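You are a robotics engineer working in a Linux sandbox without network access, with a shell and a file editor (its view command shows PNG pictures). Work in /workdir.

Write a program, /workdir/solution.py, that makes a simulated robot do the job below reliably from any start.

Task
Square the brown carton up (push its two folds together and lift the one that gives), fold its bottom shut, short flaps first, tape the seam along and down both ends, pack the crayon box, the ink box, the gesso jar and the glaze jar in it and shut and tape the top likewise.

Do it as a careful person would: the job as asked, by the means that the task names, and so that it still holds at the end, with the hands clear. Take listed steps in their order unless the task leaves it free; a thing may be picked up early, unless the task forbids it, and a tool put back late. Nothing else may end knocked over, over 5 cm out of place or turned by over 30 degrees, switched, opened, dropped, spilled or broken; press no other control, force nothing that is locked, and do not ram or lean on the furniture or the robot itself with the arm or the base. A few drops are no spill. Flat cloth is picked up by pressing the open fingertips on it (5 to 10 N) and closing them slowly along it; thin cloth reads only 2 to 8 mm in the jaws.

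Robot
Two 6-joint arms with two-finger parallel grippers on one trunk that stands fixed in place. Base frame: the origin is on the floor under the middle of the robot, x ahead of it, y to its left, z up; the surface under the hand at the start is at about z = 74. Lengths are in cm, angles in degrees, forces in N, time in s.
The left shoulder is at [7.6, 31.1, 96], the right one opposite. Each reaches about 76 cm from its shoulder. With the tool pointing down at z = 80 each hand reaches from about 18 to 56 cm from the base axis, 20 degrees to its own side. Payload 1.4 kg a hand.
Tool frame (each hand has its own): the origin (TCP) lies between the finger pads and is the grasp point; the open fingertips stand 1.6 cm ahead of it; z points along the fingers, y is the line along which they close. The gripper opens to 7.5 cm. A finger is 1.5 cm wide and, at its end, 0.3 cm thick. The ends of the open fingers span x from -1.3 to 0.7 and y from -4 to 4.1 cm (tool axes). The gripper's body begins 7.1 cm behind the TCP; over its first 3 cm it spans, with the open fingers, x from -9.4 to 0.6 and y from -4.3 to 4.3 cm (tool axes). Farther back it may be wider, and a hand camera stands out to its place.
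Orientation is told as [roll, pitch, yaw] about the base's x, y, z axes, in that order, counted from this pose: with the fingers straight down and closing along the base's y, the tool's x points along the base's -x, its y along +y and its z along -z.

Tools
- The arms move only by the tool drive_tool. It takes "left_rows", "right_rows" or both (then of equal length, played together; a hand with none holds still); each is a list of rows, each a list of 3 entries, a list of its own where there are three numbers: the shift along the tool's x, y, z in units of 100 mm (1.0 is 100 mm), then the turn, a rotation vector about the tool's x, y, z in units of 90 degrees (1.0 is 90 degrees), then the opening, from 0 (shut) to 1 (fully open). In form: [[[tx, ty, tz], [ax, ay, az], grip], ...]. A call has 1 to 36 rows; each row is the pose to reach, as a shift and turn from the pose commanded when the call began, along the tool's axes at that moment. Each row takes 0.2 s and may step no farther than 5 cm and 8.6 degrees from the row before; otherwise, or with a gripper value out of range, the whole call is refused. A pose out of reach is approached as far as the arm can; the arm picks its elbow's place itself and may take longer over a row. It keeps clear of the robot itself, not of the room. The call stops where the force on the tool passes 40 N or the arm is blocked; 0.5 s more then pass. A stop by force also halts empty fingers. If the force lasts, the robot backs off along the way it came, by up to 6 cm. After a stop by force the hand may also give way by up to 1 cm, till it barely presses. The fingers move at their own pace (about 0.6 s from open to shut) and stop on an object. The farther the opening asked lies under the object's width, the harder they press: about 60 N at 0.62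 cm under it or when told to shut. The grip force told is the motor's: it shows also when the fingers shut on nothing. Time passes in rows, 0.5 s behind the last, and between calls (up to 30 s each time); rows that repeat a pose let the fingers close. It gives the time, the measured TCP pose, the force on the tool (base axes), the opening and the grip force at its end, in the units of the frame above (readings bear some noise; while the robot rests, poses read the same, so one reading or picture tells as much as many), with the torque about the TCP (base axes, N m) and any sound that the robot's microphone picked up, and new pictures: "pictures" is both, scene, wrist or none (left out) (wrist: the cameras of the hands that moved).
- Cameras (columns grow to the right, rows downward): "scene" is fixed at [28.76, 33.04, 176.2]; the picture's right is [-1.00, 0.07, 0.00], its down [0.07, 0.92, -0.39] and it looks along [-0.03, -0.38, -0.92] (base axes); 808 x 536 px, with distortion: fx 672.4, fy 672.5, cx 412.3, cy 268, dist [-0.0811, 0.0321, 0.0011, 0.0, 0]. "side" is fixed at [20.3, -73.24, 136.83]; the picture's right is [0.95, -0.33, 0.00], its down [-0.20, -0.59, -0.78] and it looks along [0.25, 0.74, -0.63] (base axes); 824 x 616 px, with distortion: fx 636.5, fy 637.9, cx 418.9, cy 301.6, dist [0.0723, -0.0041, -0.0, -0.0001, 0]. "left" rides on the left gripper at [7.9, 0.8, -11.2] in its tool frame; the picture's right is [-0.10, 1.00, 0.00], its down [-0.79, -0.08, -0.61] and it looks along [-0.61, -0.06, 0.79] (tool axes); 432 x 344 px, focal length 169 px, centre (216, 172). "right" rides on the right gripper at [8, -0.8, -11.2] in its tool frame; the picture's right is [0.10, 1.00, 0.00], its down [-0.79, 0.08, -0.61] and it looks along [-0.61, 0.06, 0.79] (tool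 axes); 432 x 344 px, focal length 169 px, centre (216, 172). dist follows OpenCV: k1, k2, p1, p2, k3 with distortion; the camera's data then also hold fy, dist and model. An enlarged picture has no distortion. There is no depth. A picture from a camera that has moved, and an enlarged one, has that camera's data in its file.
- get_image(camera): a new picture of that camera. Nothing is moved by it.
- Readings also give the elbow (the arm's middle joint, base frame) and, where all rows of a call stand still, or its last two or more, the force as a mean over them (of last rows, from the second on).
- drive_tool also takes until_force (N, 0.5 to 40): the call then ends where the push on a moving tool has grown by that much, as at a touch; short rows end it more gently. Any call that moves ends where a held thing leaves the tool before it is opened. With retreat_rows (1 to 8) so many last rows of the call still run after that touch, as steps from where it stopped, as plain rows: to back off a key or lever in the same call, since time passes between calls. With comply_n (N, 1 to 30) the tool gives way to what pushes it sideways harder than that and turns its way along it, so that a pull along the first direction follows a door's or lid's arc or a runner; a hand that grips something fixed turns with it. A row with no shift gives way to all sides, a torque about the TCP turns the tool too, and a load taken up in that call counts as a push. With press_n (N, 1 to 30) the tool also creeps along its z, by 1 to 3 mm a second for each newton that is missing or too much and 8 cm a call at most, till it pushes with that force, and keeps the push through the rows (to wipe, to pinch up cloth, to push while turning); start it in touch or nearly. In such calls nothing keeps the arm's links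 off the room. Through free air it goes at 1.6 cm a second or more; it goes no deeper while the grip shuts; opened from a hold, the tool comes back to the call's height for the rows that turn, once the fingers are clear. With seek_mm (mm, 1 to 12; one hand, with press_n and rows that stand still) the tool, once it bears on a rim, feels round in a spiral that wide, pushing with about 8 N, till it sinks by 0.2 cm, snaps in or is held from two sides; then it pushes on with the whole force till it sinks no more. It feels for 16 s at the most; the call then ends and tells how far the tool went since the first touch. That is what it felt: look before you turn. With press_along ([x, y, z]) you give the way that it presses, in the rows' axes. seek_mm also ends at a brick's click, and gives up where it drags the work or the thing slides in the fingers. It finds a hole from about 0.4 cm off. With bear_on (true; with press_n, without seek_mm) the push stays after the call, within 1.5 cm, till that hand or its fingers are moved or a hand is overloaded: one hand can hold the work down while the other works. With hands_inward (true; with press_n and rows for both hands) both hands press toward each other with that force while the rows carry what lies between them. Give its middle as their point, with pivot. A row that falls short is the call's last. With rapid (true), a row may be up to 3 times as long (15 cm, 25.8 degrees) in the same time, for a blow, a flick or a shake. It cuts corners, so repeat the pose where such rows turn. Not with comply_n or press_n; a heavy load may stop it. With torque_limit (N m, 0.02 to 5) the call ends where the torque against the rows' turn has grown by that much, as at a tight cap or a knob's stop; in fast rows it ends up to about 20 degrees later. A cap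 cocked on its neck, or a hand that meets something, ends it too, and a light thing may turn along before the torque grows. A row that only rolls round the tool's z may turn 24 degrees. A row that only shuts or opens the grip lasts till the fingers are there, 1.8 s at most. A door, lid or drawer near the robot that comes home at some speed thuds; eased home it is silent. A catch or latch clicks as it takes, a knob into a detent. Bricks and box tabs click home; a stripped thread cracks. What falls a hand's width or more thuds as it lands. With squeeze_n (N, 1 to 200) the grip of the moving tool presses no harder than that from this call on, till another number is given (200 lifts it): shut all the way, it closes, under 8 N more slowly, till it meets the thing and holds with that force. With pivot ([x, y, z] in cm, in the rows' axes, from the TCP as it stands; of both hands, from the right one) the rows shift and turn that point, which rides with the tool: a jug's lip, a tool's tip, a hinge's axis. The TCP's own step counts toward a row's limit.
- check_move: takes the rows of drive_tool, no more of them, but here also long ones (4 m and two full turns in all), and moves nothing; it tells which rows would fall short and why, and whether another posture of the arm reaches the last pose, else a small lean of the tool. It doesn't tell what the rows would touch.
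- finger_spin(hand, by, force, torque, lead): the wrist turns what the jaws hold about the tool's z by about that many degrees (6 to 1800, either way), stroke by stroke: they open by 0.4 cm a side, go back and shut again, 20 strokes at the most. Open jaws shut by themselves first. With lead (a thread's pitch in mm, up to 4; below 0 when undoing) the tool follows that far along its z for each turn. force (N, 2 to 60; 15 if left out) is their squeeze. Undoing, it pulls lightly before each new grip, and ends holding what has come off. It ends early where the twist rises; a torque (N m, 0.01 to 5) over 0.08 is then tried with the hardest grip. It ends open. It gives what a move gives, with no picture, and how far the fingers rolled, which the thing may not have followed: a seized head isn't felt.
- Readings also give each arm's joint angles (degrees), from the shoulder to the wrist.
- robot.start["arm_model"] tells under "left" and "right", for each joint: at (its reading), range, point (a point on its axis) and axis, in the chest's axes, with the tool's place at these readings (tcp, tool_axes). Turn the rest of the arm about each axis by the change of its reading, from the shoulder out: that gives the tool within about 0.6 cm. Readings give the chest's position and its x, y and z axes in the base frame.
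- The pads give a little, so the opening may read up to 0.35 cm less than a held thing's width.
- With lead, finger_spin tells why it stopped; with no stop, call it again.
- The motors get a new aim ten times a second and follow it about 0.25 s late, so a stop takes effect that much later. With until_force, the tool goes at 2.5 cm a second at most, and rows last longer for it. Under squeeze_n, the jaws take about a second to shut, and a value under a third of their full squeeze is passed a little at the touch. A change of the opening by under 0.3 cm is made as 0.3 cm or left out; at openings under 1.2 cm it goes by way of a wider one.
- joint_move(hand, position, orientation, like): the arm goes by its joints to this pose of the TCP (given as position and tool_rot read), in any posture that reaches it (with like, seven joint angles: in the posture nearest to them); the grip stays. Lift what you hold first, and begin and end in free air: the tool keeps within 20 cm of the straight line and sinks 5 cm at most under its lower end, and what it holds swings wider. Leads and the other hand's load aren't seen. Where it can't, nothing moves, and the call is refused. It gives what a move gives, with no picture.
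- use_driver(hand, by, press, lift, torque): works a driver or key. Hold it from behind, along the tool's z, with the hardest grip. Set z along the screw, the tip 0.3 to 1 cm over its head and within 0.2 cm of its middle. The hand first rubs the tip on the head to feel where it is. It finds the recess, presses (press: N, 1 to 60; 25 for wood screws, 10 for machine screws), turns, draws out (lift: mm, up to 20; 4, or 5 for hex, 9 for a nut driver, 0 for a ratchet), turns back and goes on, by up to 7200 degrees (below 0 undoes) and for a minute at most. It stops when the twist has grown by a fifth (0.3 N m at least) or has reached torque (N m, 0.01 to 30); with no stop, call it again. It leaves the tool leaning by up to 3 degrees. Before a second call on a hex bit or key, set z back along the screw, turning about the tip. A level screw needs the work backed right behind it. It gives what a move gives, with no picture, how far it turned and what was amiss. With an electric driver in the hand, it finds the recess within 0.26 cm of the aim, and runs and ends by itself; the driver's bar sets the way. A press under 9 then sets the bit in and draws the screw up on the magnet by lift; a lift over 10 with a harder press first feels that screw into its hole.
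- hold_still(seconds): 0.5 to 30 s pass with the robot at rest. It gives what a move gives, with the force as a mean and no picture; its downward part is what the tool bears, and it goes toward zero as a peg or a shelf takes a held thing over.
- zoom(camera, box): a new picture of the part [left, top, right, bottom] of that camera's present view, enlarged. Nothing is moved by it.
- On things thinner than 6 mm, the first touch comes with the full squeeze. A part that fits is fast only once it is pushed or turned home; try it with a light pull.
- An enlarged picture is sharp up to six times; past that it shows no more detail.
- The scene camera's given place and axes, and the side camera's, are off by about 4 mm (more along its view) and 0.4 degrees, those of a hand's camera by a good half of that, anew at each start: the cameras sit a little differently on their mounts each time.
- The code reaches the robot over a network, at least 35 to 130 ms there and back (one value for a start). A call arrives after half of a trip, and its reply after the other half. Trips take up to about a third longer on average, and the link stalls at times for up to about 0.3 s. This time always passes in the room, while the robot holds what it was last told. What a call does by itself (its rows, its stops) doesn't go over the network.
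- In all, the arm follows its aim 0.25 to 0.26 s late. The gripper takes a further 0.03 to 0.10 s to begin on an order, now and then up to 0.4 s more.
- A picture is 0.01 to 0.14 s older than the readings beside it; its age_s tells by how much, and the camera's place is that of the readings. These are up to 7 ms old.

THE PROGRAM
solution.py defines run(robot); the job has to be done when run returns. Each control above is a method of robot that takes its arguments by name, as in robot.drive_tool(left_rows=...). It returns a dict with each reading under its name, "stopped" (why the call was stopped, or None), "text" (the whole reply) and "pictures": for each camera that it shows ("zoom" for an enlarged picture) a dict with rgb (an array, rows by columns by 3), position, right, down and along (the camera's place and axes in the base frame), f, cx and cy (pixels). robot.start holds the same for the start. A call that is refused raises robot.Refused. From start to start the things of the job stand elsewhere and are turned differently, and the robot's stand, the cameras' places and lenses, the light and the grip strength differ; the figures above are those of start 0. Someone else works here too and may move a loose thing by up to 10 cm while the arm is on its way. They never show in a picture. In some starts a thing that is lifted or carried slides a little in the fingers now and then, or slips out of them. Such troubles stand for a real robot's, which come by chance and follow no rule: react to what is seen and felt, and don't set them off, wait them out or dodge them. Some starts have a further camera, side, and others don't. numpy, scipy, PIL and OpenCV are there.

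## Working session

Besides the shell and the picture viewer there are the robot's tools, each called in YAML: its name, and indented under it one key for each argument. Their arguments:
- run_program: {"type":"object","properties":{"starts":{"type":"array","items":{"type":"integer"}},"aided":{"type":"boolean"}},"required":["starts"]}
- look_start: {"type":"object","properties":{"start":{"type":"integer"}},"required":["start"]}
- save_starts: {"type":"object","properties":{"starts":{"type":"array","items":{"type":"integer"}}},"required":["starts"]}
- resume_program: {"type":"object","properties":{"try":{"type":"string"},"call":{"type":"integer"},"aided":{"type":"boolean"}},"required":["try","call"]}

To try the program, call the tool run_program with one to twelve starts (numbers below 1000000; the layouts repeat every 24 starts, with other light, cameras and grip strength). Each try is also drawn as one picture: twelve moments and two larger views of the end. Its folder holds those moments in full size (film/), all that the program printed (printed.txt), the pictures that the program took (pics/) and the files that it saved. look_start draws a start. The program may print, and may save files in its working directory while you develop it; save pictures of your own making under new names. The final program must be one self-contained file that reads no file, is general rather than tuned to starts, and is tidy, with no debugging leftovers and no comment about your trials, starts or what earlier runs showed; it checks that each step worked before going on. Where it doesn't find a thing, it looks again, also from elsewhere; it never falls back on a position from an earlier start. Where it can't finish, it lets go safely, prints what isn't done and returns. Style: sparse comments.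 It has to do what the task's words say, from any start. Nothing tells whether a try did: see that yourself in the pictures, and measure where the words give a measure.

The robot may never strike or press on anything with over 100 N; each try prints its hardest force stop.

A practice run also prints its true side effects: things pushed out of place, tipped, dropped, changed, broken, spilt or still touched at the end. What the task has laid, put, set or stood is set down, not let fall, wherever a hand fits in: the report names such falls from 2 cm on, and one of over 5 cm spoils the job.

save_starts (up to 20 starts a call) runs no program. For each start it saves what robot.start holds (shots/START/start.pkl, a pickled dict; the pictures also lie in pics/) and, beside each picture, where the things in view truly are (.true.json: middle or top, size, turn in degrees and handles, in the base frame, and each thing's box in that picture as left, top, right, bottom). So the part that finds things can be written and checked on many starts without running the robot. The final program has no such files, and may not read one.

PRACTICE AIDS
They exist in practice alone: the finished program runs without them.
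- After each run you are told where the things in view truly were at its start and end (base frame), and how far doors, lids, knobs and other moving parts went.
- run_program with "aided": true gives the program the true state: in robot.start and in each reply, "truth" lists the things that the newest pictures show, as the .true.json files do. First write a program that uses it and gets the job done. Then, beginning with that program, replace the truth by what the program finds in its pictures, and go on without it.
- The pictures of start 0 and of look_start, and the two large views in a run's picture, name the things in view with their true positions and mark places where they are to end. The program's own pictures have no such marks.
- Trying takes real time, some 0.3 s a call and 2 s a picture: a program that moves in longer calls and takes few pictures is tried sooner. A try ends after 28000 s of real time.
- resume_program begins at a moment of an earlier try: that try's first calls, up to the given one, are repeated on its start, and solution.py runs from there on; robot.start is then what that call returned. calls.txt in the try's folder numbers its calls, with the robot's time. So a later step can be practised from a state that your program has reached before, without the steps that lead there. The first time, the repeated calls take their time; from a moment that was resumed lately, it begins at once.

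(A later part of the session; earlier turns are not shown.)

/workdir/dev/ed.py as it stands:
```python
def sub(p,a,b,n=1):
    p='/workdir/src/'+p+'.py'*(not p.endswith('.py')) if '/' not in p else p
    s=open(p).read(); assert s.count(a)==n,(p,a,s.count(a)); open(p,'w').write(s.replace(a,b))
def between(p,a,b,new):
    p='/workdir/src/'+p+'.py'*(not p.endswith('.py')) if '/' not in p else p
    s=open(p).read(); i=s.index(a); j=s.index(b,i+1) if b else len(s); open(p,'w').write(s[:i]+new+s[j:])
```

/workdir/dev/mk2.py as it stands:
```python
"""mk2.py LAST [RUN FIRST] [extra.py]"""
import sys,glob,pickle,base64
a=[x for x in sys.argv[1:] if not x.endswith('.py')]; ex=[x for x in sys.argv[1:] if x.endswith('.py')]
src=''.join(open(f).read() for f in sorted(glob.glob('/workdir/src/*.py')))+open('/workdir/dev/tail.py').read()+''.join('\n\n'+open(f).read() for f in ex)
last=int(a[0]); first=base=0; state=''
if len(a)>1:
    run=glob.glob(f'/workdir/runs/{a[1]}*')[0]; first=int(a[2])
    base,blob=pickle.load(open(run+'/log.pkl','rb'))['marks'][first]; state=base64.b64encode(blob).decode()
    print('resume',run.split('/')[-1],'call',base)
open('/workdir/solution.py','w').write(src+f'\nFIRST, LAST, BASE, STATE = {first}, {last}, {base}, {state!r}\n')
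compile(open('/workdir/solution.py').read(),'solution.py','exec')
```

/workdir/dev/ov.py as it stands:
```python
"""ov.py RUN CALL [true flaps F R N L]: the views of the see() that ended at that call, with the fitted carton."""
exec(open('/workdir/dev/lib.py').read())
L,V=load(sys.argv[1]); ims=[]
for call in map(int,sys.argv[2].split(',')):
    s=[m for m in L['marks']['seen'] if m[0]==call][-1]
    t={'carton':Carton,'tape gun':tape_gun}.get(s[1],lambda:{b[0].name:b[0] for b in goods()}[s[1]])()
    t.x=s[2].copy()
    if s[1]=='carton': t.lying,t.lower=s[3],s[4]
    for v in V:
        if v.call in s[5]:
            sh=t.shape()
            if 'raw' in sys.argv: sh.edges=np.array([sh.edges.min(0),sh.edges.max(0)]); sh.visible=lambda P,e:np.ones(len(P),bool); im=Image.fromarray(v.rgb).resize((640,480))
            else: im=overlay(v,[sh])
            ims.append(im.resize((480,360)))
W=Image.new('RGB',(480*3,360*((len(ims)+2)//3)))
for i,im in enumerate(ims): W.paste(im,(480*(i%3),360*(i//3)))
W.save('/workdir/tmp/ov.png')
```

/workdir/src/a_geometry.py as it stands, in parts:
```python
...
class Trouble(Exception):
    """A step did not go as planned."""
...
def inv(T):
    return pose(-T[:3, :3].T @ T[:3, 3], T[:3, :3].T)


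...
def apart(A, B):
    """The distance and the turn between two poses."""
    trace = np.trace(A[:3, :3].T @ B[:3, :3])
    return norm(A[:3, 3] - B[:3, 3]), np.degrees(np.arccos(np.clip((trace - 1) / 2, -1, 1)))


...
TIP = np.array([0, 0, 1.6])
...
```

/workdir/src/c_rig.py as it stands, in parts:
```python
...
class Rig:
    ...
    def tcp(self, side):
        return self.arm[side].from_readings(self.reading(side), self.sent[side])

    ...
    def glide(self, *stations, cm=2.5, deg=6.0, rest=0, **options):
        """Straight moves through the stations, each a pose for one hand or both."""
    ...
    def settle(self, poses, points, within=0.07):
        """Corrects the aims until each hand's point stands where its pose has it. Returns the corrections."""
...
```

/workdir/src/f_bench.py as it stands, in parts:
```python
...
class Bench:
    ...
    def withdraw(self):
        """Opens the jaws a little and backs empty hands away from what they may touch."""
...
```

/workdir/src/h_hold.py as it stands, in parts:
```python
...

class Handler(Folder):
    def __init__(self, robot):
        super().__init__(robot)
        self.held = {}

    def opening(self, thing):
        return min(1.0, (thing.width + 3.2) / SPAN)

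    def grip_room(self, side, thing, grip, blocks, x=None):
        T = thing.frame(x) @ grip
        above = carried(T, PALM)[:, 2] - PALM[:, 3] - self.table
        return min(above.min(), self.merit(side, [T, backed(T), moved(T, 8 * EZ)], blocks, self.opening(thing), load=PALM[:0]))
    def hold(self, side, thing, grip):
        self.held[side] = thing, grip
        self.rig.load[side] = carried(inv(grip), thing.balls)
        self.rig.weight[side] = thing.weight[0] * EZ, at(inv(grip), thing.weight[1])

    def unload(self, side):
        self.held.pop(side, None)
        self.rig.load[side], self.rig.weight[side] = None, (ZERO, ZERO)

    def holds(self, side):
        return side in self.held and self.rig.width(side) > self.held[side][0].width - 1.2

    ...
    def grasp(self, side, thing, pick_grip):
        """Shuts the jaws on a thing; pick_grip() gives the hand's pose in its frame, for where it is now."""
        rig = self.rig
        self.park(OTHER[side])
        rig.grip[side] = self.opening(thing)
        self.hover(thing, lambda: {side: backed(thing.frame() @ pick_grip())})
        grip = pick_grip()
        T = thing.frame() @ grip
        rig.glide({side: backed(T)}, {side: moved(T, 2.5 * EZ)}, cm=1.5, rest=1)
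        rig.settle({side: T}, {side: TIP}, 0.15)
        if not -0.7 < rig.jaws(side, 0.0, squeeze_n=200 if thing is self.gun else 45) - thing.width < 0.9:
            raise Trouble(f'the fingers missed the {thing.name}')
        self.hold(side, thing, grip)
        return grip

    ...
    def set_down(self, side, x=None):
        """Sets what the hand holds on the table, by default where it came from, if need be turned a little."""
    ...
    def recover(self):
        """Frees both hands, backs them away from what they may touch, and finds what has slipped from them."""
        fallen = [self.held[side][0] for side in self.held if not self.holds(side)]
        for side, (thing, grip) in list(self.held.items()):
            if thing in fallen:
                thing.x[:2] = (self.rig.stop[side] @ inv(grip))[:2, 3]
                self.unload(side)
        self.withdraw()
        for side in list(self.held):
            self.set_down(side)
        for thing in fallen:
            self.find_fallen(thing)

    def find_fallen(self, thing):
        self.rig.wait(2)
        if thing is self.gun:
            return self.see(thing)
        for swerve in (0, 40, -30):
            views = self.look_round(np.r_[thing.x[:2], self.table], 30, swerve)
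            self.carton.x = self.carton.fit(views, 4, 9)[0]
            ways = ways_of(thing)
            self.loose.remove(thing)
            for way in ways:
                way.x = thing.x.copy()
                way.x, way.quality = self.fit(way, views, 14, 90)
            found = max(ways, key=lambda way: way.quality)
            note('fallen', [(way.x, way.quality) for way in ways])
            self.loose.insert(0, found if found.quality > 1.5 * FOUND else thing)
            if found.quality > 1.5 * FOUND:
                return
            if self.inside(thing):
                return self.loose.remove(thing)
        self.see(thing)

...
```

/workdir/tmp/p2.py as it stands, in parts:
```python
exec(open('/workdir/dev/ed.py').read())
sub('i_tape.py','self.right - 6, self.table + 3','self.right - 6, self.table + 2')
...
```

```bash
cd /workdir; cat dev/ed.py; python3 - <<'E'
exec(open('dev/ed.py').read())
sub('h_hold','''        self.held = {}

''','''        self.held = {}

''')
sub('h_hold','''class Handler(Folder):
    def __init__''','''class Handler(Folder):
    astray = None

    def __init__''')
sub('h_hold','''        self.held[side] = thing, grip
''','''        self.held[side], self.astray = (thing, grip), None
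''')
sub('h_hold','''        rig.settle({side: T}, {side: TIP}, 0.15)
''','''        above, self.astray = rig.tcp(side), thing
        rig.glide({side: T}, cm=1, rest=1)
        if apart(above, rig.tcp(side))[0] < 1.85:
            raise Trouble(f'the fingers came down on the {thing.name}')
        rig.settle({side: T}, {side: TIP}, 0.15)
''')
between('h_hold','''        """Frees both hands, backs them''','''    def find_fallen''','''        """Frees both hands, backs them away from what they may touch, and finds what has got away from them."""
        for side, (thing, grip) in list(self.held.items()):
            if not self.holds(side):
                thing.x[:2], self.astray = (self.rig.stop[side] @ inv(grip))[:2, 3], thing
                self.unload(side)
        self.withdraw()
        for side in list(self.held):
            self.set_down(side)
        thing, self.astray = self.astray, None
        if thing:
            self.find_fallen(thing)

''')
E
sed -n 36,58p src/h_hold.py; sed -n 82,104p src/h_hold.py; python3 dev/mk2.py 13 071_start318 10
```

```text
def sub(p,a,b,n=1):
    p='/workdir/src/'+p+'.py'*(not p.endswith('.py')) if '/' not in p else p
    s=open(p).read(); assert s.count(a)==n,(p,a,s.count(a)); open(p,'w').write(s.replace(a,b))
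def between(p,a,b,new):
    p='/workdir/src/'+p+'.py'*(not p.endswith('.py')) if '/' not in p else p
    s=open(p).read(); i=s.index(a); j=s.index(b,i+1) if b else len(s); open(p,'w').write(s[:i]+new+s[j:])

    def check_hold(self, side):
        if not self.holds(side):
            raise Trouble(f'the {self.held[side][0].name} slipped out of the fingers')

    def grasp(self, side, thing, pick_grip):
        """Shuts the jaws on a thing; pick_grip() gives the hand's pose in its frame, for where it is now."""
        rig = self.rig
        self.park(OTHER[side])
        rig.grip[side] = self.opening(thing)
        self.hover(thing, lambda: {side: backed(thing.frame() @ pick_grip())})
        grip = pick_grip()
        T = thing.frame() @ grip
        rig.glide({side: backed(T)}, {side: moved(T, 2.5 * EZ)}, cm=1.5, rest=1)
        above, self.astray = rig.tcp(side), thing
        rig.glide({side: T}, cm=1, rest=1)
        if apart(above, rig.tcp(side))[0] < 1.85:
            raise Trouble(f'the fingers came down on the {thing.name}')
        rig.settle({side: T}, {side: TIP}, 0.15)
        if not -0.7 < rig.jaws(side, 0.0, squeeze_n=200 if thing is self.gun else 45) - thing.width < 0.9:
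            raise Trouble(f'the fingers missed the {thing.name}')
        self.hold(side, thing, grip)
        return grip
        self.let_go(side, self.opening(thing))
        thing.x = x
        rig.glide({side: moved(T, 3 * EZ)}, {side: backed(T)}, cm=1.5)

    def recover(self):
        """Frees both hands, backs them away from what they may touch, and finds what has got away from them."""
        for side, (thing, grip) in list(self.held.items()):
            if not self.holds(side):
                thing.x[:2], self.astray = (self.rig.stop[side] @ inv(grip))[:2, 3], thing
                self.unload(side)
        self.withdraw()
        for side in list(self.held):
            self.set_down(side)
        thing, self.astray = self.astray, None
        if thing:
            self.find_fallen(thing)

    def find_fallen(self, thing):
        self.rig.wait(2)
        if thing is self.gun:
            return self.see(thing)
        for swerve in (0, 40, -30):
            views = self.look_round(np.r_[thing.x[:2], self.table], 30, swerve)
resume 071_start318 call 252
```

resume_program:
  try: "071_start318"
  call: 252

```text
start 318: the program ran to its end; ended at 1023 s after 192 calls; force stops 0; side effects: none; picture: runs/072_start318/film.png
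truly, at the start (base frame, cm): crayon box middle [53.8, 15.8, 75.2], turned -109.0 degrees; brown carton inside top [41.0, -6.6, 82.3], turned -95.0 degrees; ink box middle [64.2, 21.2, 75.8], turned 71.0 degrees; gesso jar middle [40.4, 10.9, 76.0], turned 117.0 degrees; glaze jar middle [39.7, 23.2, 76.0], turned 3.0 degrees; brown carton front bottom flap middle [36.4, -6.2, 74.2], turned to 0.0 degrees (shut 90.0, open 0.0); brown carton left bottom flap middle [37.0, -3.3, 74.8], turned to 0.0 degrees (shut 90.0, open 0.0); brown carton back bottom flap middle [35.1, -22.2, 75.1], turned to 0.0 degrees (shut 90.0, open 0.0); brown carton left wall middle [45.7, -4.0, 74.8], turned to 2.0 degrees (shut 90.0, open 0.0); brown carton right bottom flap middle [35.2, -25.2, 74.5], turned to -0.0 degrees (shut 90.0, open 0.0); brown carton back wall middle [44.2, -22.9, 75.1], turned to 178.0 degrees (shut 90.0, open 0.0); brown carton right wall middle [43.9, -25.9, 74.5], turned to 2.0 degrees (shut 90.0, open 0.0); brown carton left top flap middle [54.4, -4.7, 74.8], turned to 0.0 degrees (shut 90.0, open 0.0); brown carton front top flap middle [54.6, -7.7, 74.2], turned to 0.0 degrees (shut 90.0, open 0.0); brown carton back top flap middle [53.3, -23.7, 75.1], turned to 0.0 degrees (shut 90.0, open 0.0); brown carton right top flap middle [52.6, -26.6, 74.5], turned to -0.0 degrees (shut 90.0, open 0.0)
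truly, at the end (base frame, cm): brown carton middle [53.2, -14.5, 79.2], turned -72.0 degrees; crayon box middle [46.9, -11.5, 75.9], turned -78.0 degrees; brown carton inside top [45.5, -17.1, 74.8], turned -72.0 degrees; ink box middle [40.8, -13.0, 76.5], turned 110.0 degrees; gesso jar middle [49.9, -19.5, 76.7], turned 49.0 degrees; glaze jar middle [44.8, -24.5, 76.7], turned -130.0 degrees; brown carton back top flap middle [37.7, -19.7, 88.4], turned to -0.7 degrees (shut 90.0, open 0.0); brown carton front top flap middle [53.2, -14.6, 88.4], turned to 0.6 degrees (shut 90.0, open 0.0); brown carton left top flap middle [41.9, -6.4, 88.0], turned to -1.3 degrees (shut 90.0, open 0.0); brown carton right top flap middle [49.0, -27.9, 88.0], turned to -1.5 degrees (shut 90.0, open 0.0); brown carton back wall middle [37.7, -19.7, 79.2], turned to 90.3 degrees (shut 90.0, open 0.0); brown carton left wall middle [41.9, -6.5, 79.2], turned to 89.7 degrees (shut 90.0, open 0.0); brown carton right wall middle [49.0, -27.8, 79.2], turned to 89.7 degrees (shut 90.0, open 0.0); brown carton back bottom flap middle [41.6, -18.5, 74.2], turned to 90.0 degrees (shut 90.0, open 0.0); brown carton left bottom flap middle [43.2, -10.4, 74.5], turned to 89.7 degrees (shut 90.0, open 0.0); brown carton front bottom flap middle [49.4, -15.8, 74.2], turned to 90.0 degrees (shut 90.0, open 0.0)
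truly, parts that move: brown carton front bottom flap turns from 90 (shut) to 0 (open) degrees: 0 at the start, -1.7 to 90.3 on the way, 90 at the end; brown carton left bottom flap turns from 90 (shut) to 0 (open) degrees: 0 at the start, 0 to 116.1 on the way, 89.7 at the end; brown carton back bottom flap turns from 90 (shut) to 0 (open) degrees: 0 at the start, -1.4 to 90.3 on the way, 90 at the end; brown carton left wall turns from 90 (shut) to 0 (open) degrees: 2 at the start, 2 to 135 on the way, 89.7 at the end; brown carton right bottom flap turns from 90 (shut) to 0 (open) degrees: -0 at the start, -0 to 117.1 on the way, 89.7 at the end; brown carton back wall turns from 90 (shut) to 0 (open) degrees: 178 at the start, 45 to 178 on the way, 90.3 at the end; brown carton right wall turns from 90 (shut) to 0 (open) degrees: 2 at the start, 2 to 135 on the way, 89.7 at the end; brown carton left top flap turns from 90 (shut) to 0 (open) degrees: 0 at the start, -1.3 to 2.1 on the way, -1.3 at the end
ok 444 1022 375
```

```bash
cd /workdir; grep -v " down " runs/072_start318/notes.txt | head -22 | cut -c1-200; python3 dev/ov.py 071_start318 273 raw; cat runs/072_start318/notes.txt | grep -c PRINT
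```

```text
#252 t656 == 10 pack the crayon box
#253 t656   see crayon box [52.7 15.3 71.  74. ] q 0.93 1
#257 t665   see crayon box [52.9 15.4 71.  74. ] q 0.64 2
#274 t700   see crayon box [49.8  6.  30.  74. ] q 0.72 2
#284 t716    . fallen [(array([54.15,  2.3 , 29.5 , 74.  ]), 0.6268515997659221), (array([52.9,  4.2, 30.5, 74. ]), 0.40956997611956164)]
#287 t716   see crayon box [54.15  2.3  29.5  74.  ] q 0.72 3
#291 t726   see crayon box [54.25  2.35 29.5  74.  ] q 0.72 2
#313 t767   see crayon box [  49.6   11.3 -299.    74. ] q 0.72 2
#321 t781   poor fit carton [ 44.95 -17.45  18.8   74.    89.     0.     0.     0.     0.  ] 0.00
#324 t787   see carton [ 45.1  -17.6   18.95  74.    88.     0.     0.     0.     0.  ] q 0.36 2 {}
#337 t818    . inside crayon box 0.76 0.64
#337 t818 == 11 pack the ink box
#339 t818   see ink box [  63.05   20.6  -108.5    74.  ] q 0.92 2
#343 t828   see ink box [  62.95   20.55 -110.     74.  ] q 0.60 2
#361 t865   see ink box [  51.      6.15 -168.     74.  ] q 0.66 2
#373 t883   see carton [ 44.95 -17.4   18.8   74.    90.     0.     0.     0.     0.  ] q 0.42 2 {}
#386 t909    . inside ink box 0.76 0.56
#386 t909 == 12 pack the gesso jar
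#388 t909   see gesso jar [39.45 10.6   0.   74.  ] q 0.81 2
#392 t915   see gesso jar [39.8  10.65  0.   74.  ] q 0.69 2
#401 t929   see carton [ 44.75 -17.4   20.    74.    90.8    0.     0.     0.     0.  ] q 0.45 2 {}
#414 t959    . inside gesso jar 0.84 0.80
1
```

```bash
cd /workdir; python3 dev/mk2.py 13 071_start318 10; sed -i 's/rig.tcp(side))\[0\] < 1.85/rig.tcp(side))[0] < 0/' solution.py; grep -c "rig.tcp(side))\[0\] < 0" solution.py
```

```text
resume 071_start318 call 252
1
```

resume_program:
  try: "071_start318"
  call: 252

```text
start 318: the program ran to its end; ended at 1016 s after 191 calls; force stops 0; side effects: none; picture: runs/073_start318/film.png
truly, at the start (base frame, cm): crayon box middle [53.8, 15.8, 75.2], turned -109.0 degrees; brown carton inside top [41.0, -6.6, 82.3], turned -95.0 degrees; ink box middle [64.2, 21.2, 75.8], turned 71.0 degrees; gesso jar middle [40.4, 10.9, 76.0], turned 117.0 degrees; glaze jar middle [39.7, 23.2, 76.0], turned 3.0 degrees; brown carton front bottom flap middle [36.4, -6.2, 74.2], turned to 0.0 degrees (shut 90.0, open 0.0); brown carton left bottom flap middle [37.0, -3.3, 74.8], turned to 0.0 degrees (shut 90.0, open 0.0); brown carton back bottom flap middle [35.1, -22.2, 75.1], turned to 0.0 degrees (shut 90.0, open 0.0); brown carton left wall middle [45.7, -4.0, 74.8], turned to 2.0 degrees (shut 90.0, open 0.0); brown carton right bottom flap middle [35.2, -25.2, 74.5], turned to -0.0 degrees (shut 90.0, open 0.0); brown carton back wall middle [44.2, -22.9, 75.1], turned to 178.0 degrees (shut 90.0, open 0.0); brown carton right wall middle [43.9, -25.9, 74.5], turned to 2.0 degrees (shut 90.0, open 0.0); brown carton left top flap middle [54.4, -4.7, 74.8], turned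 to 0.0 degrees (shut 90.0, open 0.0); brown carton front top flap middle [54.6, -7.7, 74.2], turned to 0.0 degrees (shut 90.0, open 0.0); brown carton back top flap middle [53.3, -23.7, 75.1], turned to 0.0 degrees (shut 90.0, open 0.0); brown carton right top flap middle [52.6, -26.6, 74.5], turned to -0.0 degrees (shut 90.0, open 0.0)
truly, at the end (base frame, cm): brown carton middle [53.4, -14.6, 79.2], turned -72.0 degrees; crayon box middle [47.6, -11.5, 77.2], turned -77.0 degrees; brown carton inside top [45.6, -17.1, 74.8], turned -72.0 degrees; ink box middle [41.2, -12.9, 76.5], turned 109.0 degrees; gesso jar middle [50.1, -19.5, 76.7], turned 48.0 degrees; glaze jar middle [44.9, -24.5, 76.7], turned -131.0 degrees; brown carton back top flap middle [37.8, -19.7, 88.4], turned to -1.0 degrees (shut 90.0, open 0.0); brown carton front top flap middle [53.4, -14.6, 88.4], turned to 0.7 degrees (shut 90.0, open 0.0); brown carton left top flap middle [42.1, -6.4, 88.0], turned to -1.4 degrees (shut 90.0, open 0.0); brown carton right top flap middle [49.2, -27.9, 88.0], turned to -1.5 degrees (shut 90.0, open 0.0); brown carton back wall middle [37.9, -19.7, 79.2], turned to 90.3 degrees (shut 90.0, open 0.0); brown carton left wall middle [42.2, -6.5, 79.2], turned to 89.7 degrees (shut 90.0, open 0.0); brown carton right wall middle [49.1, -27.8, 79.2], turned to 89.7 degrees (shut 90.0, open 0.0); brown carton back bottom flap middle [41.7, -18.4, 74.2], turned to 90.0 degrees (shut 90.0, open 0.0); brown carton left bottom flap middle [43.4, -10.4, 74.5], turned to 89.7 degrees (shut 90.0, open 0.0); brown carton front bottom flap middle [49.6, -15.8, 74.2], turned to 90.0 degrees (shut 90.0, open 0.0)
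truly, parts that move: brown carton front bottom flap turns from 90 (shut) to 0 (open) degrees: 0 at the start, 0 to 90.1 on the way, 90 at the end; brown carton left bottom flap turns from 90 (shut) to 0 (open) degrees: 0 at the start, 0 to 89.8 on the way, 89.7 at the end; brown carton back bottom flap turns from 90 (shut) to 0 (open) degrees: 0 at the start, 0 to 90.1 on the way, 90 at the end; brown carton left wall turns from 90 (shut) to 0 (open) degrees: 2 at the start, 2 to 89.7 on the way, 89.7 at the end; brown carton right bottom flap turns from 90 (shut) to 0 (open) degrees: -0 at the start, -0 to 89.8 on the way, 89.7 at the end; brown carton back wall turns from 90 (shut) to 0 (open) degrees: 178 at the start, 90.3 to 178 on the way, 90.3 at the end; brown carton right wall turns from 90 (shut) to 0 (open) degrees: 2 at the start, 2 to 89.7 on the way, 89.7 at the end; brown carton left top flap turns from 90 (shut) to 0 (open) degrees: 0 at the start, -1.6 to 1.5 on the way, -1.4 at the end
ok 443 1015 389
```

```bash
cd /workdir; grep -v "\. down " runs/073_start318/notes.txt | head -24 | cut -c1-200
```

```text
#252 t656 == 10 pack the crayon box
#253 t656   see crayon box [52.7 15.3 71.  74. ] q 0.93 1
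#257 t665   see crayon box [53.05 15.4  71.   74.  ] q 0.66 2
#274 t700   see crayon box [49.8  5.8 30.  74. ] q 0.74 2
#283 t713 PRINT Trying again: the fingers missed the crayon box.
#291 t725    . fallen [(array([52.2,  7.3, 46. , 74. ]), 0.4098379894346736), (array([53.2,  6.4, 45.5, 74. ]), 0.6990510919254005)]
#294 t725   see crayon box [53.2  6.4 46.  74. ] q 0.75 3
#298 t736   see crayon box [53.25  6.25 45.   74.  ] q 0.70 2
#315 t770   see crayon box [43.9  3.1  9.  74. ] q 0.67 2
#324 t785   see carton [ 45.   -17.4   18.65  74.    89.     0.     0.     0.     0.  ] q 0.45 2 {}
#337 t810    . inside crayon box 0.33 0.18
#337 t810    . inside crayon box 0.69 0.79
#337 t810 == 11 pack the ink box
#339 t810   see ink box [  63.1   20.6 -108.5   74. ] q 0.83 2
#343 t821   see ink box [  62.9   20.6 -111.    74. ] q 0.59 2
#361 t858   see ink box [  50.25    5.9  -167.     74.  ] q 0.67 2
#371 t873   see carton [ 44.95 -17.4   18.95  74.    90.2    0.     0.     0.     0.  ] q 0.43 2 {}
#384 t900    . inside ink box 0.76 0.60
#384 t900 == 12 pack the gesso jar
#386 t900   see gesso jar [39.45 10.6   0.   74.  ] q 0.81 2
#390 t906   see gesso jar [39.8  10.65  0.   74.  ] q 0.72 2
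#400 t921   see carton [ 44.9 -17.4  19.4  74.   90.4   0.    0.    0.    0. ] q 0.47 2 {}
#413 t951    . inside gesso jar 0.85 0.83
#413 t951 == 13 pack the glaze jar
```

```bash
cd /workdir; cat > dev/margins.py <<'E'
import re,glob,sys,numpy as np
from collections import defaultdict
D=defaultdict(list)
num=lambda s:[float(x) for x in re.findall(r'-?\d+\.?\d*|nan',s)]
for f in sorted(sum([glob.glob(f'runs/{b}_*/notes.txt') for b in sys.argv[1:]],[])):
    r=f.split('/')[1].replace('_start',':'); step=0; k=0
    for l in open(f):
        m=re.match(r'#(\d+) t\d+ +(.*)',l)
        if not m: continue
        s=m[2]; tag=f'{r}#{m[1]}'
        if s.startswith('=='): step=int(s.split()[1]); k=0
        elif s.startswith('. slack'): D['slack'].append((num(s[2:])[0],tag))
        elif s.startswith('. hold'): D['hold z'].append((num(s[2:])[2],tag))
        elif s.startswith('. set '):
            v=num(s[2:]); D[f'set{step} {k%3} y'].append((v[0],tag)); D[f'set{step} {k%3} z'].append((v[1],tag)); k+=1
        elif s.startswith('. cut'): D['cut'].append((num(s[2:])[0],tag))
        elif s.startswith('. tape'): D['tape min'].append((np.nanmin(num(s[2:])),tag)); D['tape unseen'].append((np.isnan(num(s[2:])).sum(),tag))
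        elif s.startswith('. gauge'): v=num(s[2:]); D['gauge q'].append((v[7],tag))
        elif s.startswith('. tip'): v=num(s[2:]); D['tip'].append((v[0]-v[1],tag))
        elif s.startswith('. make room'): D[f'make room {step}'].append((num(s[2:].replace('-inf','-99'))[0],tag))
        elif s.startswith('see'): D['q '+s.split()[1]].append((float(s.split(' q ')[1].split()[0]),tag))
        elif s.startswith('. inside'): D['inside'].append((num(s[2:])[0],tag))
        elif s.startswith('. down'): D['down lag'].append((num(s[2:])[-2],tag))
        elif s.startswith('THUD'): D[f'thud {step}'].append((0,tag))
for k,v in sorted(D.items()):
    v.sort(); print(f'{k:14s} n={len(v):4d} med {v[len(v)//2][0]:6.2f} | low',*[f'{a:.2f} {t}' for a,t in v[:2]],'| high',*[f'{a:.2f} {t}' for a,t in v[-2:]])
E
python3 dev/margins.py 071
```

```text
cut            n=  23 med   8.00 | low 8.00 071:312#189 8.00 071:316#193 | high 10.00 071:330#482 10.00 071:333#492
down lag       n= 308 med   0.07 | low -0.22 071:333#337 -0.19 071:333#364 | high 1.15 071:319#276 1.17 071:331#362
gauge q        n=  23 med   0.64 | low 0.52 071:322#486 0.53 071:329#192 | high 0.74 071:334#513 0.75 071:316#467
hold z         n=  46 med  -0.13 | low -0.44 071:314#473 -0.44 071:331#500 | high 0.18 071:316#183 0.18 071:318#171
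inside         n=  45 med   0.80 | low 0.60 071:331#395 0.71 071:331#300 | high 0.89 071:329#415 0.89 071:334#446
make room 3    n=   1 med  -5.63 | low -5.63 071:320#115 | high -5.63 071:320#115
make room 5    n=   1 med  -4.49 | low -4.49 071:320#164 | high -4.49 071:320#164
q carton       n= 357 med   0.43 | low 0.30 071:312#204 0.30 071:312#216 | high 0.64 071:334#241 0.68 071:312#55
q crayon       n=  62 med   0.64 | low 0.21 071:318#428 0.30 071:318#291 | high 0.90 071:331#275 0.93 071:318#253
q gesso        n=  25 med   0.80 | low 0.62 071:329#346 0.66 071:316#344 | high 0.88 071:331#370 0.91 071:333#351
q glaze        n=  26 med   0.74 | low 0.42 071:316#371 0.50 071:322#391 | high 0.90 071:319#354 0.90 071:331#396
q ink          n=  40 med   0.71 | low 0.37 071:331#326 0.42 071:320#421 | high 0.91 071:329#319 0.92 071:333#306
q tape         n=  59 med   0.67 | low 0.56 071:316#510 0.56 071:330#503 | high 0.72 071:320#211 0.72 071:320#578
set17 0 y      n=  11 med -13.11 | low -13.38 071:331#493 -13.37 071:334#518 | high -12.91 071:333#474 -12.88 071:312#516
set17 0 z      n=  11 med  -5.11 | low -5.42 071:333#474 -5.20 071:331#493 | high -4.99 071:322#491 -4.96 071:314#475
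set17 1 y      n=  11 med  -9.76 | low -9.94 071:316#475 -9.83 071:330#467 | high -9.68 071:331#496 -9.62 071:319#457
set17 1 z      n=  11 med   0.93 | low 0.74 071:330#467 0.76 071:320#599 | high 1.01 071:333#477 1.05 071:329#491
set17 2 y      n=  11 med  12.54 | low 12.12 071:331#504 12.32 071:314#486 | high 12.85 071:322#502 12.87 071:312#527
set17 2 z      n=  11 med  -2.11 | low -2.24 071:333#485 -2.22 071:316#483 | high -1.76 071:330#475 -1.59 071:331#504
set6 0 y       n=  12 med -13.18 | low -13.48 071:331#195 -13.47 071:316#176 | high -12.94 071:329#197 -12.84 071:318#173
set6 0 z       n=  12 med  -6.90 | low -7.13 071:318#173 -7.12 071:334#176 | high -6.79 071:316#176 -6.79 071:319#176
set6 1 y       n=  12 med  -9.84 | low -10.06 071:316#179 -10.05 071:333#178 | high -9.75 071:330#176 -9.71 071:334#179
set6 1 z       n=  12 med   1.23 | low 1.01 071:320#231 1.02 071:330#176 | high 1.36 071:316#179 1.67 071:331#198
set6 2 y       n=  12 med  12.48 | low 12.13 071:330#184 12.29 071:314#186 | high 12.74 071:329#208 12.88 071:318#184
set6 2 z       n=  12 med  -2.02 | low -2.41 071:318#184 -2.29 071:334#187 | high -1.80 071:330#184 -1.67 071:314#186
slack          n=  14 med  -0.40 | low -2.81 071:329#88 -2.72 071:320#89 | high -0.34 071:320#63 -0.17 071:330#64
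tape min       n=  23 med   0.50 | low 0.40 071:314#510 0.42 071:316#506 | high 0.68 071:331#527 0.72 071:330#207
tape unseen    n=  23 med   0.00 | low 0.00 071:312#206 0.00 071:312#551 | high 2.00 071:331#229 2.00 071:333#209
thud 11        n=   1 med   0.00 | low 0.00 071:312#324 | high 0.00 071:312#324
thud 13        n=   1 med   0.00 | low 0.00 071:334#411 | high 0.00 071:334#411
tip            n=  36 med 229.68 | low 155.53 071:331#274 159.97 071:330#237 | high 321.64 071:312#89 331.30 071:312#258
```

```bash
cd /workdir; python3 - <<'E'
import re,glob,numpy as np
from collections import defaultdict
D=defaultdict(list)
for f in sorted(glob.glob('runs/071_*/notes.txt')+glob.glob('runs/069_*/notes.txt')):
    r=f.split('/')[1].replace('_start',':'); step=0;k=0
    for l in open(f):
        m=re.match(r'#(\d+) t\d+ +(.*)',l)
        if not m: continue
        s=m[2]
        if s.startswith('=='): step=int(s.split()[1]);k=0
        elif s.startswith('see carton'): D[step,min(k,2)].append((float(s.split(' q ')[1].split()[0]),f'{r}#{m[1]}'));k+=1
for k,v in sorted(D.items()):
    v.sort()
    if v[0][0]<0.34: print(k,len(v),'med',v[len(v)//2][0],v[:4])
E
grep -h -B3 -A1 "see carton.* q 0.2" runs/0{69,71}_*/notes.txt | cut -c1-150 | head -30
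```

```text
(4, 0) 24 med 0.43 [(0.33, '071:320#148'), (0.35, '071:318#107'), (0.35, '071:322#107'), (0.35, '071:331#108')]
(5, 0) 24 med 0.41 [(0.33, '071:316#128'), (0.35, '071:333#129'), (0.36, '069:115#129'), (0.37, '071:320#169')]
(6, 1) 24 med 0.37 [(0.3, '071:312#204'), (0.31, '069:98#208'), (0.32, '069:118#207'), (0.33, '071:334#208')]
(7, 0) 23 med 0.41 [(0.3, '071:312#216'), (0.36, '071:331#234'), (0.37, '071:333#214'), (0.38, '069:118#214')]
(11, 0) 22 med 0.44 [(0.32, '071:314#328'), (0.37, '069:115#344'), (0.4, '069:106#338'), (0.4, '069:98#338')]
(15, 1) 22 med 0.39 [(0.32, '071:330#426'), (0.36, '069:113#507'), (0.36, '069:114#429'), (0.36, '069:115#447')]
(16, 1) 22 med 0.42 [(0.33, '069:100#440'), (0.36, '069:118#463'), (0.36, '069:98#459'), (0.36, '071:330#443')]
(17, 0) 22 med 0.41 [(0.31, '071:331#485'), (0.35, '069:106#524'), (0.35, '069:128#480'), (0.36, '069:113#537')]
(17, 1) 22 med 0.36 [(0.29, '069:118#522'), (0.32, '071:312#549'), (0.32, '071:330#497'), (0.33, '071:329#521')]
#502 t1211    . cut 8 snap
#517 t1248   poor fit carton [ 40.6  -14.85  44.55  74.05  89.8   90.    90.    90.    90.  ] 0.28
#522 t1253   poor fit carton [ 40.7  -14.8   43.95  74.05  89.    90.    90.    90.    90.  ] 0.29
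#522 t1253   see carton [ 40.7  -14.8   43.95  74.05  89.    90.    90.    90.    90.  ] q 0.29 3 true [ 41.45 -14.65  79.2 ] axis [ 0.  0. -1.] age 0
#524 t1258   poor fit carton [ 40.45 -14.7   44.4   74.05  88.4   90.    90.    90.    90.  ] 0.29
```

```bash
cd /workdir; python3 dev/mk2.py 18
```

```text
(no output)
```

run_program:
  starts: [409,411,413,417,419,420,421,422,423,424,428,431]

```text
start 409: the program ran to its end; ended at 1248 s after 531 calls; force stops 0; side effects: none; picture: runs/074_start409/film.png
truly, at the start (base frame, cm): brown carton middle [42.5, -8.3, 74.2], turned -82.0 degrees; crayon box middle [46.6, 11.0, 75.2], turned -83.0 degrees; brown carton inside top [38.1, -9.0, 82.3], turned -82.0 degrees; ink box middle [57.9, 9.6, 75.8], turned -174.0 degrees; gesso jar middle [37.0, 8.4, 76.0], turned -86.0 degrees; glaze jar middle [38.2, 18.5, 76.0], turned 20.0 degrees; brown carton left bottom flap middle [33.4, -6.6, 74.8], turned to 0.0 degrees (shut 90.0, open 0.0); brown carton front bottom flap middle [33.5, -9.6, 74.2], turned to 0.0 degrees (shut 90.0, open 0.0); brown carton left wall middle [42.1, -5.4, 74.8], turned to 2.0 degrees (shut 90.0, open 0.0); brown carton back bottom flap middle [35.7, -25.4, 75.1], turned to 0.0 degrees (shut 90.0, open 0.0); brown carton back wall middle [44.8, -24.2, 75.1], turned to 178.0 degrees (shut 90.0, open 0.0); brown carton left top flap middle [50.7, -4.1, 74.8], turned to 0.0 degrees (shut 90.0, open 0.0); brown carton front top flap middle [51.6, -7.0, 74.2], turned to 0.0 degrees (shut 90.0, open 0.0); brown carton back top flap middle [53.8, -22.9, 75.1], turned to 0.0 degrees (shut 90.0, open 0.0)
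truly, at the end (base frame, cm): brown carton middle [47.7, -11.1, 79.2], turned -50.0 degrees; crayon box middle [40.6, -10.7, 75.9], turned 127.0 degrees; brown carton inside top [41.4, -16.3, 74.8], turned -50.0 degrees; ink box middle [35.6, -14.1, 76.5], turned -49.0 degrees; gesso jar middle [46.6, -16.9, 76.7], turned -132.0 degrees; glaze jar middle [43.4, -23.4, 76.7], turned -51.0 degrees; ledge peg middle [37.5, -79.0, 75.8], turned -90.0 degrees; easel top rail middle [50.0, -59.5, 74.7], turned 0.0 degrees; easel mast middle [50.4, -65.0, 74.6], turned -90.0 degrees; red tape gun middle [49.8, -47.4, 76.9], turned -3.0 degrees; easel upright middle [50.5, -70.0, 74.7], turned -90.0 degrees; ledge peg middle [37.5, -83.5, 75.8], turned -90.0 degrees; brown carton back wall middle [35.2, -21.6, 79.2], turned to 90.3 degrees (shut 90.0, open 0.0); easel upright middle [50.5, -75.0, 74.7], turned -90.0 degrees; brown carton back top flap middle [38.3, -19.0, 84.3], turned to 90.2 degrees (shut 90.0, open 0.0); brown carton right top flap middle [46.0, -21.8, 83.9], turned to 90.0 degrees (shut 90.0, open 0.0)
truly, parts that move: brown carton left bottom flap turns from 90 (shut) to 0 (open) degrees: 0 at the start, 0 to 116.9 on the way, 89.7 at the end; brown carton front bottom flap turns from 90 (shut) to 0 (open) degrees: 0 at the start, -1.2 to 90.3 on the way, 90 at the end; brown carton left wall turns from 90 (shut) to 0 (open) degrees: 2 at the start, 2 to 135 on the way, 89.7 at the end; brown carton back bottom flap turns from 90 (shut) to 0 (open) degrees: 0 at the start, -1.2 to 90.3 on the way, 90 at the end; brown carton back wall turns from 90 (shut) to 0 (open) degrees: 178 at the start, 45 to 178 on the way, 90.3 at the end; brown carton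 left top flap turns from 90 (shut) to 0 (open) degrees: 0 at the start, -1.1 to 115.3 on the way, 90 at the end; brown carton front top flap turns from 90 (shut) to 0 (open) degrees: 0 at the start, -0.6 to 90.3 on the way, 90.2 at the end; brown carton back top flap turns from 90 (shut) to 0 (open) degrees: 0 at the start, -1.1 to 90.3 on the way, 90.2 at the end
ok 531 1247 2507

start 411: the program ran to its end; ended at 1264 s after 554 calls; force stops 0; side effects: none; picture: runs/074_start411/film.png
truly, at the start (base frame, cm): brown carton middle [49.0, -3.5, 74.2], turned -90.0 degrees; crayon box middle [48.5, 17.5, 75.2], turned -87.0 degrees; brown carton inside top [44.5, -3.5, 82.3], turned -90.0 degrees; ink box middle [63.5, 19.2, 75.8], turned -74.0 degrees; gesso jar middle [33.9, 15.5, 76.0], turned 64.0 degrees; glaze jar middle [37.8, 24.0, 76.0], turned -117.0 degrees; brown carton front bottom flap middle [39.9, -3.5, 74.2], turned to 0.0 degrees (shut 90.0, open 0.0); brown carton left bottom flap middle [40.3, -0.5, 74.8], turned to 0.0 degrees (shut 90.0, open 0.0); brown carton back bottom flap middle [39.9, -19.5, 75.1], turned to 0.0 degrees (shut 90.0, open 0.0); brown carton left wall middle [49.0, -0.5, 74.8], turned to 2.0 degrees (shut 90.0, open 0.0); brown carton back wall middle [49.0, -19.5, 75.1], turned to 178.0 degrees (shut 90.0, open 0.0); brown carton left top flap middle [57.7, -0.5, 74.8], turned to 0.0 degrees (shut 90.0, open 0.0); brown carton front top flap middle [58.1, -3.5, 74.2], turned to 0.0 degrees (shut 90.0, open 0.0); brown carton back top flap middle [58.1, -19.5, 75.1], turned to 0.0 degrees (shut 90.0, open 0.0); brown carton right top flap middle [57.7, -22.5, 74.5], turned to -0.0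 degrees (shut 90.0, open 0.0)
truly, at the end (base frame, cm): brown carton middle [47.5, -8.5, 79.2], turned -45.0 degrees; crayon box middle [41.0, -8.5, 75.9], turned -49.0 degrees; brown carton inside top [41.7, -14.3, 74.8], turned -45.0 degrees; ink box middle [36.2, -12.4, 76.5], turned 136.0 degrees; gesso jar middle [47.0, -14.4, 76.7], turned 2.0 degrees; glaze jar middle [44.1, -20.8, 76.7], turned 134.0 degrees; ledge peg middle [37.5, -74.0, 75.8], turned -90.0 degrees; ledge peg middle [37.5, -78.5, 75.8], turned -90.0 degrees; easel top rail middle [50.0, -54.5, 74.7], turned 0.0 degrees; easel mast middle [50.4, -60.0, 74.6], turned -90.0 degrees; easel upright middle [50.5, -65.0, 74.7], turned -90.0 degrees; easel upright middle [50.5, -70.0, 74.7], turned -90.0 degrees; brass rail nut middle [37.5, -84.0, 74.7], turned 180.0 degrees; red tape gun middle [51.2, -41.1, 76.9], turned 1.0 degrees; brown carton back wall middle [35.9, -20.1, 79.2], turned to 90.2 degrees (shut 90.0, open 0.0); brown carton back top flap middle [38.8, -17.2, 84.3], turned to 90.1 degrees (shut 90.0, open 0.0)
truly, parts that move: brown carton front bottom flap turns from 90 (shut) to 0 (open) degrees: 0 at the start, -0.9 to 90.3 on the way, 90 at the end; brown carton left bottom flap turns from 90 (shut) to 0 (open) degrees: 0 at the start, 0 to 116.2 on the way, 89.7 at the end; brown carton back bottom flap turns from 90 (shut) to 0 (open) degrees: 0 at the start, -0.9 to 90.3 on the way, 90 at the end; brown carton left wall turns from 90 (shut) to 0 (open) degrees: 2 at the start, 2 to 135 on the way, 89.8 at the end; brown carton back wall turns from 90 (shut) to 0 (open) degrees: 178 at the start, 45 to 178 on the way, 90.2 at the end; brown carton left top flap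 turns from 90 (shut) to 0 (open) degrees: 0 at the start, -1.6 to 115.8 on the way, 90 at the end; brown carton front top flap turns from 90 (shut) to 0 (open) degrees: 0 at the start, -0.3 to 90.3 on the way, 90.3 at the end; brown carton back top flap turns from 90 (shut) to 0 (open) degrees: 0 at the start, -1.3 to 90.3 on the way, 90.1 at the end
ok 554 1264 2587

start 413: the program ran to its end; ended at 1248 s after 541 calls; force stops 0; side effects: none; picture: runs/074_start413/film.png
truly, at the start (base frame, cm): crayon box middle [39.3, 12.2, 75.2], turned -84.0 degrees; brown carton inside top [40.4, -12.6, 82.3], turned -94.0 degrees; ink box middle [53.3, 8.0, 75.8], turned -96.0 degrees; gesso jar middle [31.4, 13.4, 76.0], turned -171.0 degrees; glaze jar middle [49.9, 17.7, 76.0], turned 16.0 degrees; brown carton front bottom flap middle [35.7, -12.2, 74.2], turned to 0.0 degrees (shut 90.0, open 0.0); brown carton left bottom flap middle [36.4, -9.2, 74.8], turned to 0.0 degrees (shut 90.0, open 0.0); brown carton back bottom flap middle [34.5, -28.1, 75.1], turned to 0.0 degrees (shut 90.0, open 0.0); brown carton right bottom flap middle [34.6, -31.2, 74.5], turned to -0.0 degrees (shut 90.0, open 0.0); brown carton left wall middle [45.1, -9.9, 74.8], turned to 2.0 degrees (shut 90.0, open 0.0); brown carton back wall middle [43.6, -28.9, 75.1], turned to 178.0 degrees (shut 90.0, open 0.0); brown carton right wall middle [43.4, -31.9, 74.5], turned to 2.0 degrees (shut 90.0, open 0.0); brown carton left top flap middle [53.8, -10.6, 74.8], turned to 0.0 degrees (shut 90.0, open 0.0); brown carton front top flap middle [53.9, -13.6, 74.2], turned to 0.0 degrees (shut 90.0, open 0.0); brown carton back top flap middle [52.7, -29.6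, 75.1], turned to 0.0 degrees (shut 90.0, open 0.0); brown carton right top flap middle [52.1, -32.5, 74.5], turned to -0.0 degrees (shut 90.0, open 0.0)
truly, at the end (base frame, cm): brown carton middle [46.2, -10.8, 79.2], turned -45.0 degrees; crayon box middle [39.4, -10.6, 75.9], turned -48.0 degrees; brown carton inside top [40.4, -16.5, 74.8], turned -45.0 degrees; ink box middle [34.6, -14.5, 76.5], turned 135.0 degrees; gesso jar middle [45.7, -16.8, 76.7], turned 107.0 degrees; glaze jar middle [43.0, -23.3, 76.7], turned -31.0 degrees; easel top rail middle [45.0, -59.5, 74.7], turned 0.0 degrees; red tape gun middle [45.5, -49.3, 76.9], turned -1.0 degrees; easel mast middle [45.4, -65.0, 74.6], turned -90.0 degrees; ledge peg middle [32.5, -79.0, 75.8], turned -90.0 degrees; easel upright middle [45.5, -70.0, 74.7], turned -90.0 degrees; easel upright middle [45.5, -75.0, 74.7], turned -90.0 degrees; ledge peg middle [32.5, -83.5, 75.8], turned -90.0 degrees; brown carton back wall middle [34.6, -22.3, 79.2], turned to 90.1 degrees (shut 90.0, open 0.0); brown carton back top flap middle [37.5, -19.4, 84.3], turned to 90.2 degrees (shut 90.0, open 0.0); brass rail nut middle [32.5, -89.0, 74.7], turned 180.0 degrees
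truly, parts that move: brown carton front bottom flap turns from 90 (shut) to 0 (open) degrees: 0 at the start, -1.3 to 90.3 on the way, 90 at the end; brown carton left bottom flap turns from 90 (shut) to 0 (open) degrees: 0 at the start, 0 to 118.4 on the way, 89.7 at the end; brown carton back bottom flap turns from 90 (shut) to 0 (open) degrees: 0 at the start, -1.2 to 90.3 on the way, 90 at the end; brown carton right bottom flap turns from 90 (shut) to 0 (open) degrees: -0 at the start, -0 to 117.4 on the way, 89.7 at the end; brown carton left wall turns from 90 (shut) to 0 (open) degrees: 2 at the start, 2 to 135 on the way, 89.9 at the end; brown carton back wall turns from 90 (shut) to 0 (open) degrees: 178 at the start, 45 to 178 on the way, 90.1 at the end; brown carton right wall turns from 90 (shut) to 0 (open) degrees: 2 at the start, 2 to 135 on the way, 89.9 at the end; brown carton left top flap turns from 90 (shut) to 0 (open) degrees: 0 at the start, -1.5 to 116 on the way, 90 at the end
ok 541 1247 2516

start 417: the program ran to its end; ended at 1239 s after 538 calls; force stops 0; side effects: none; picture: runs/074_start417/film.png
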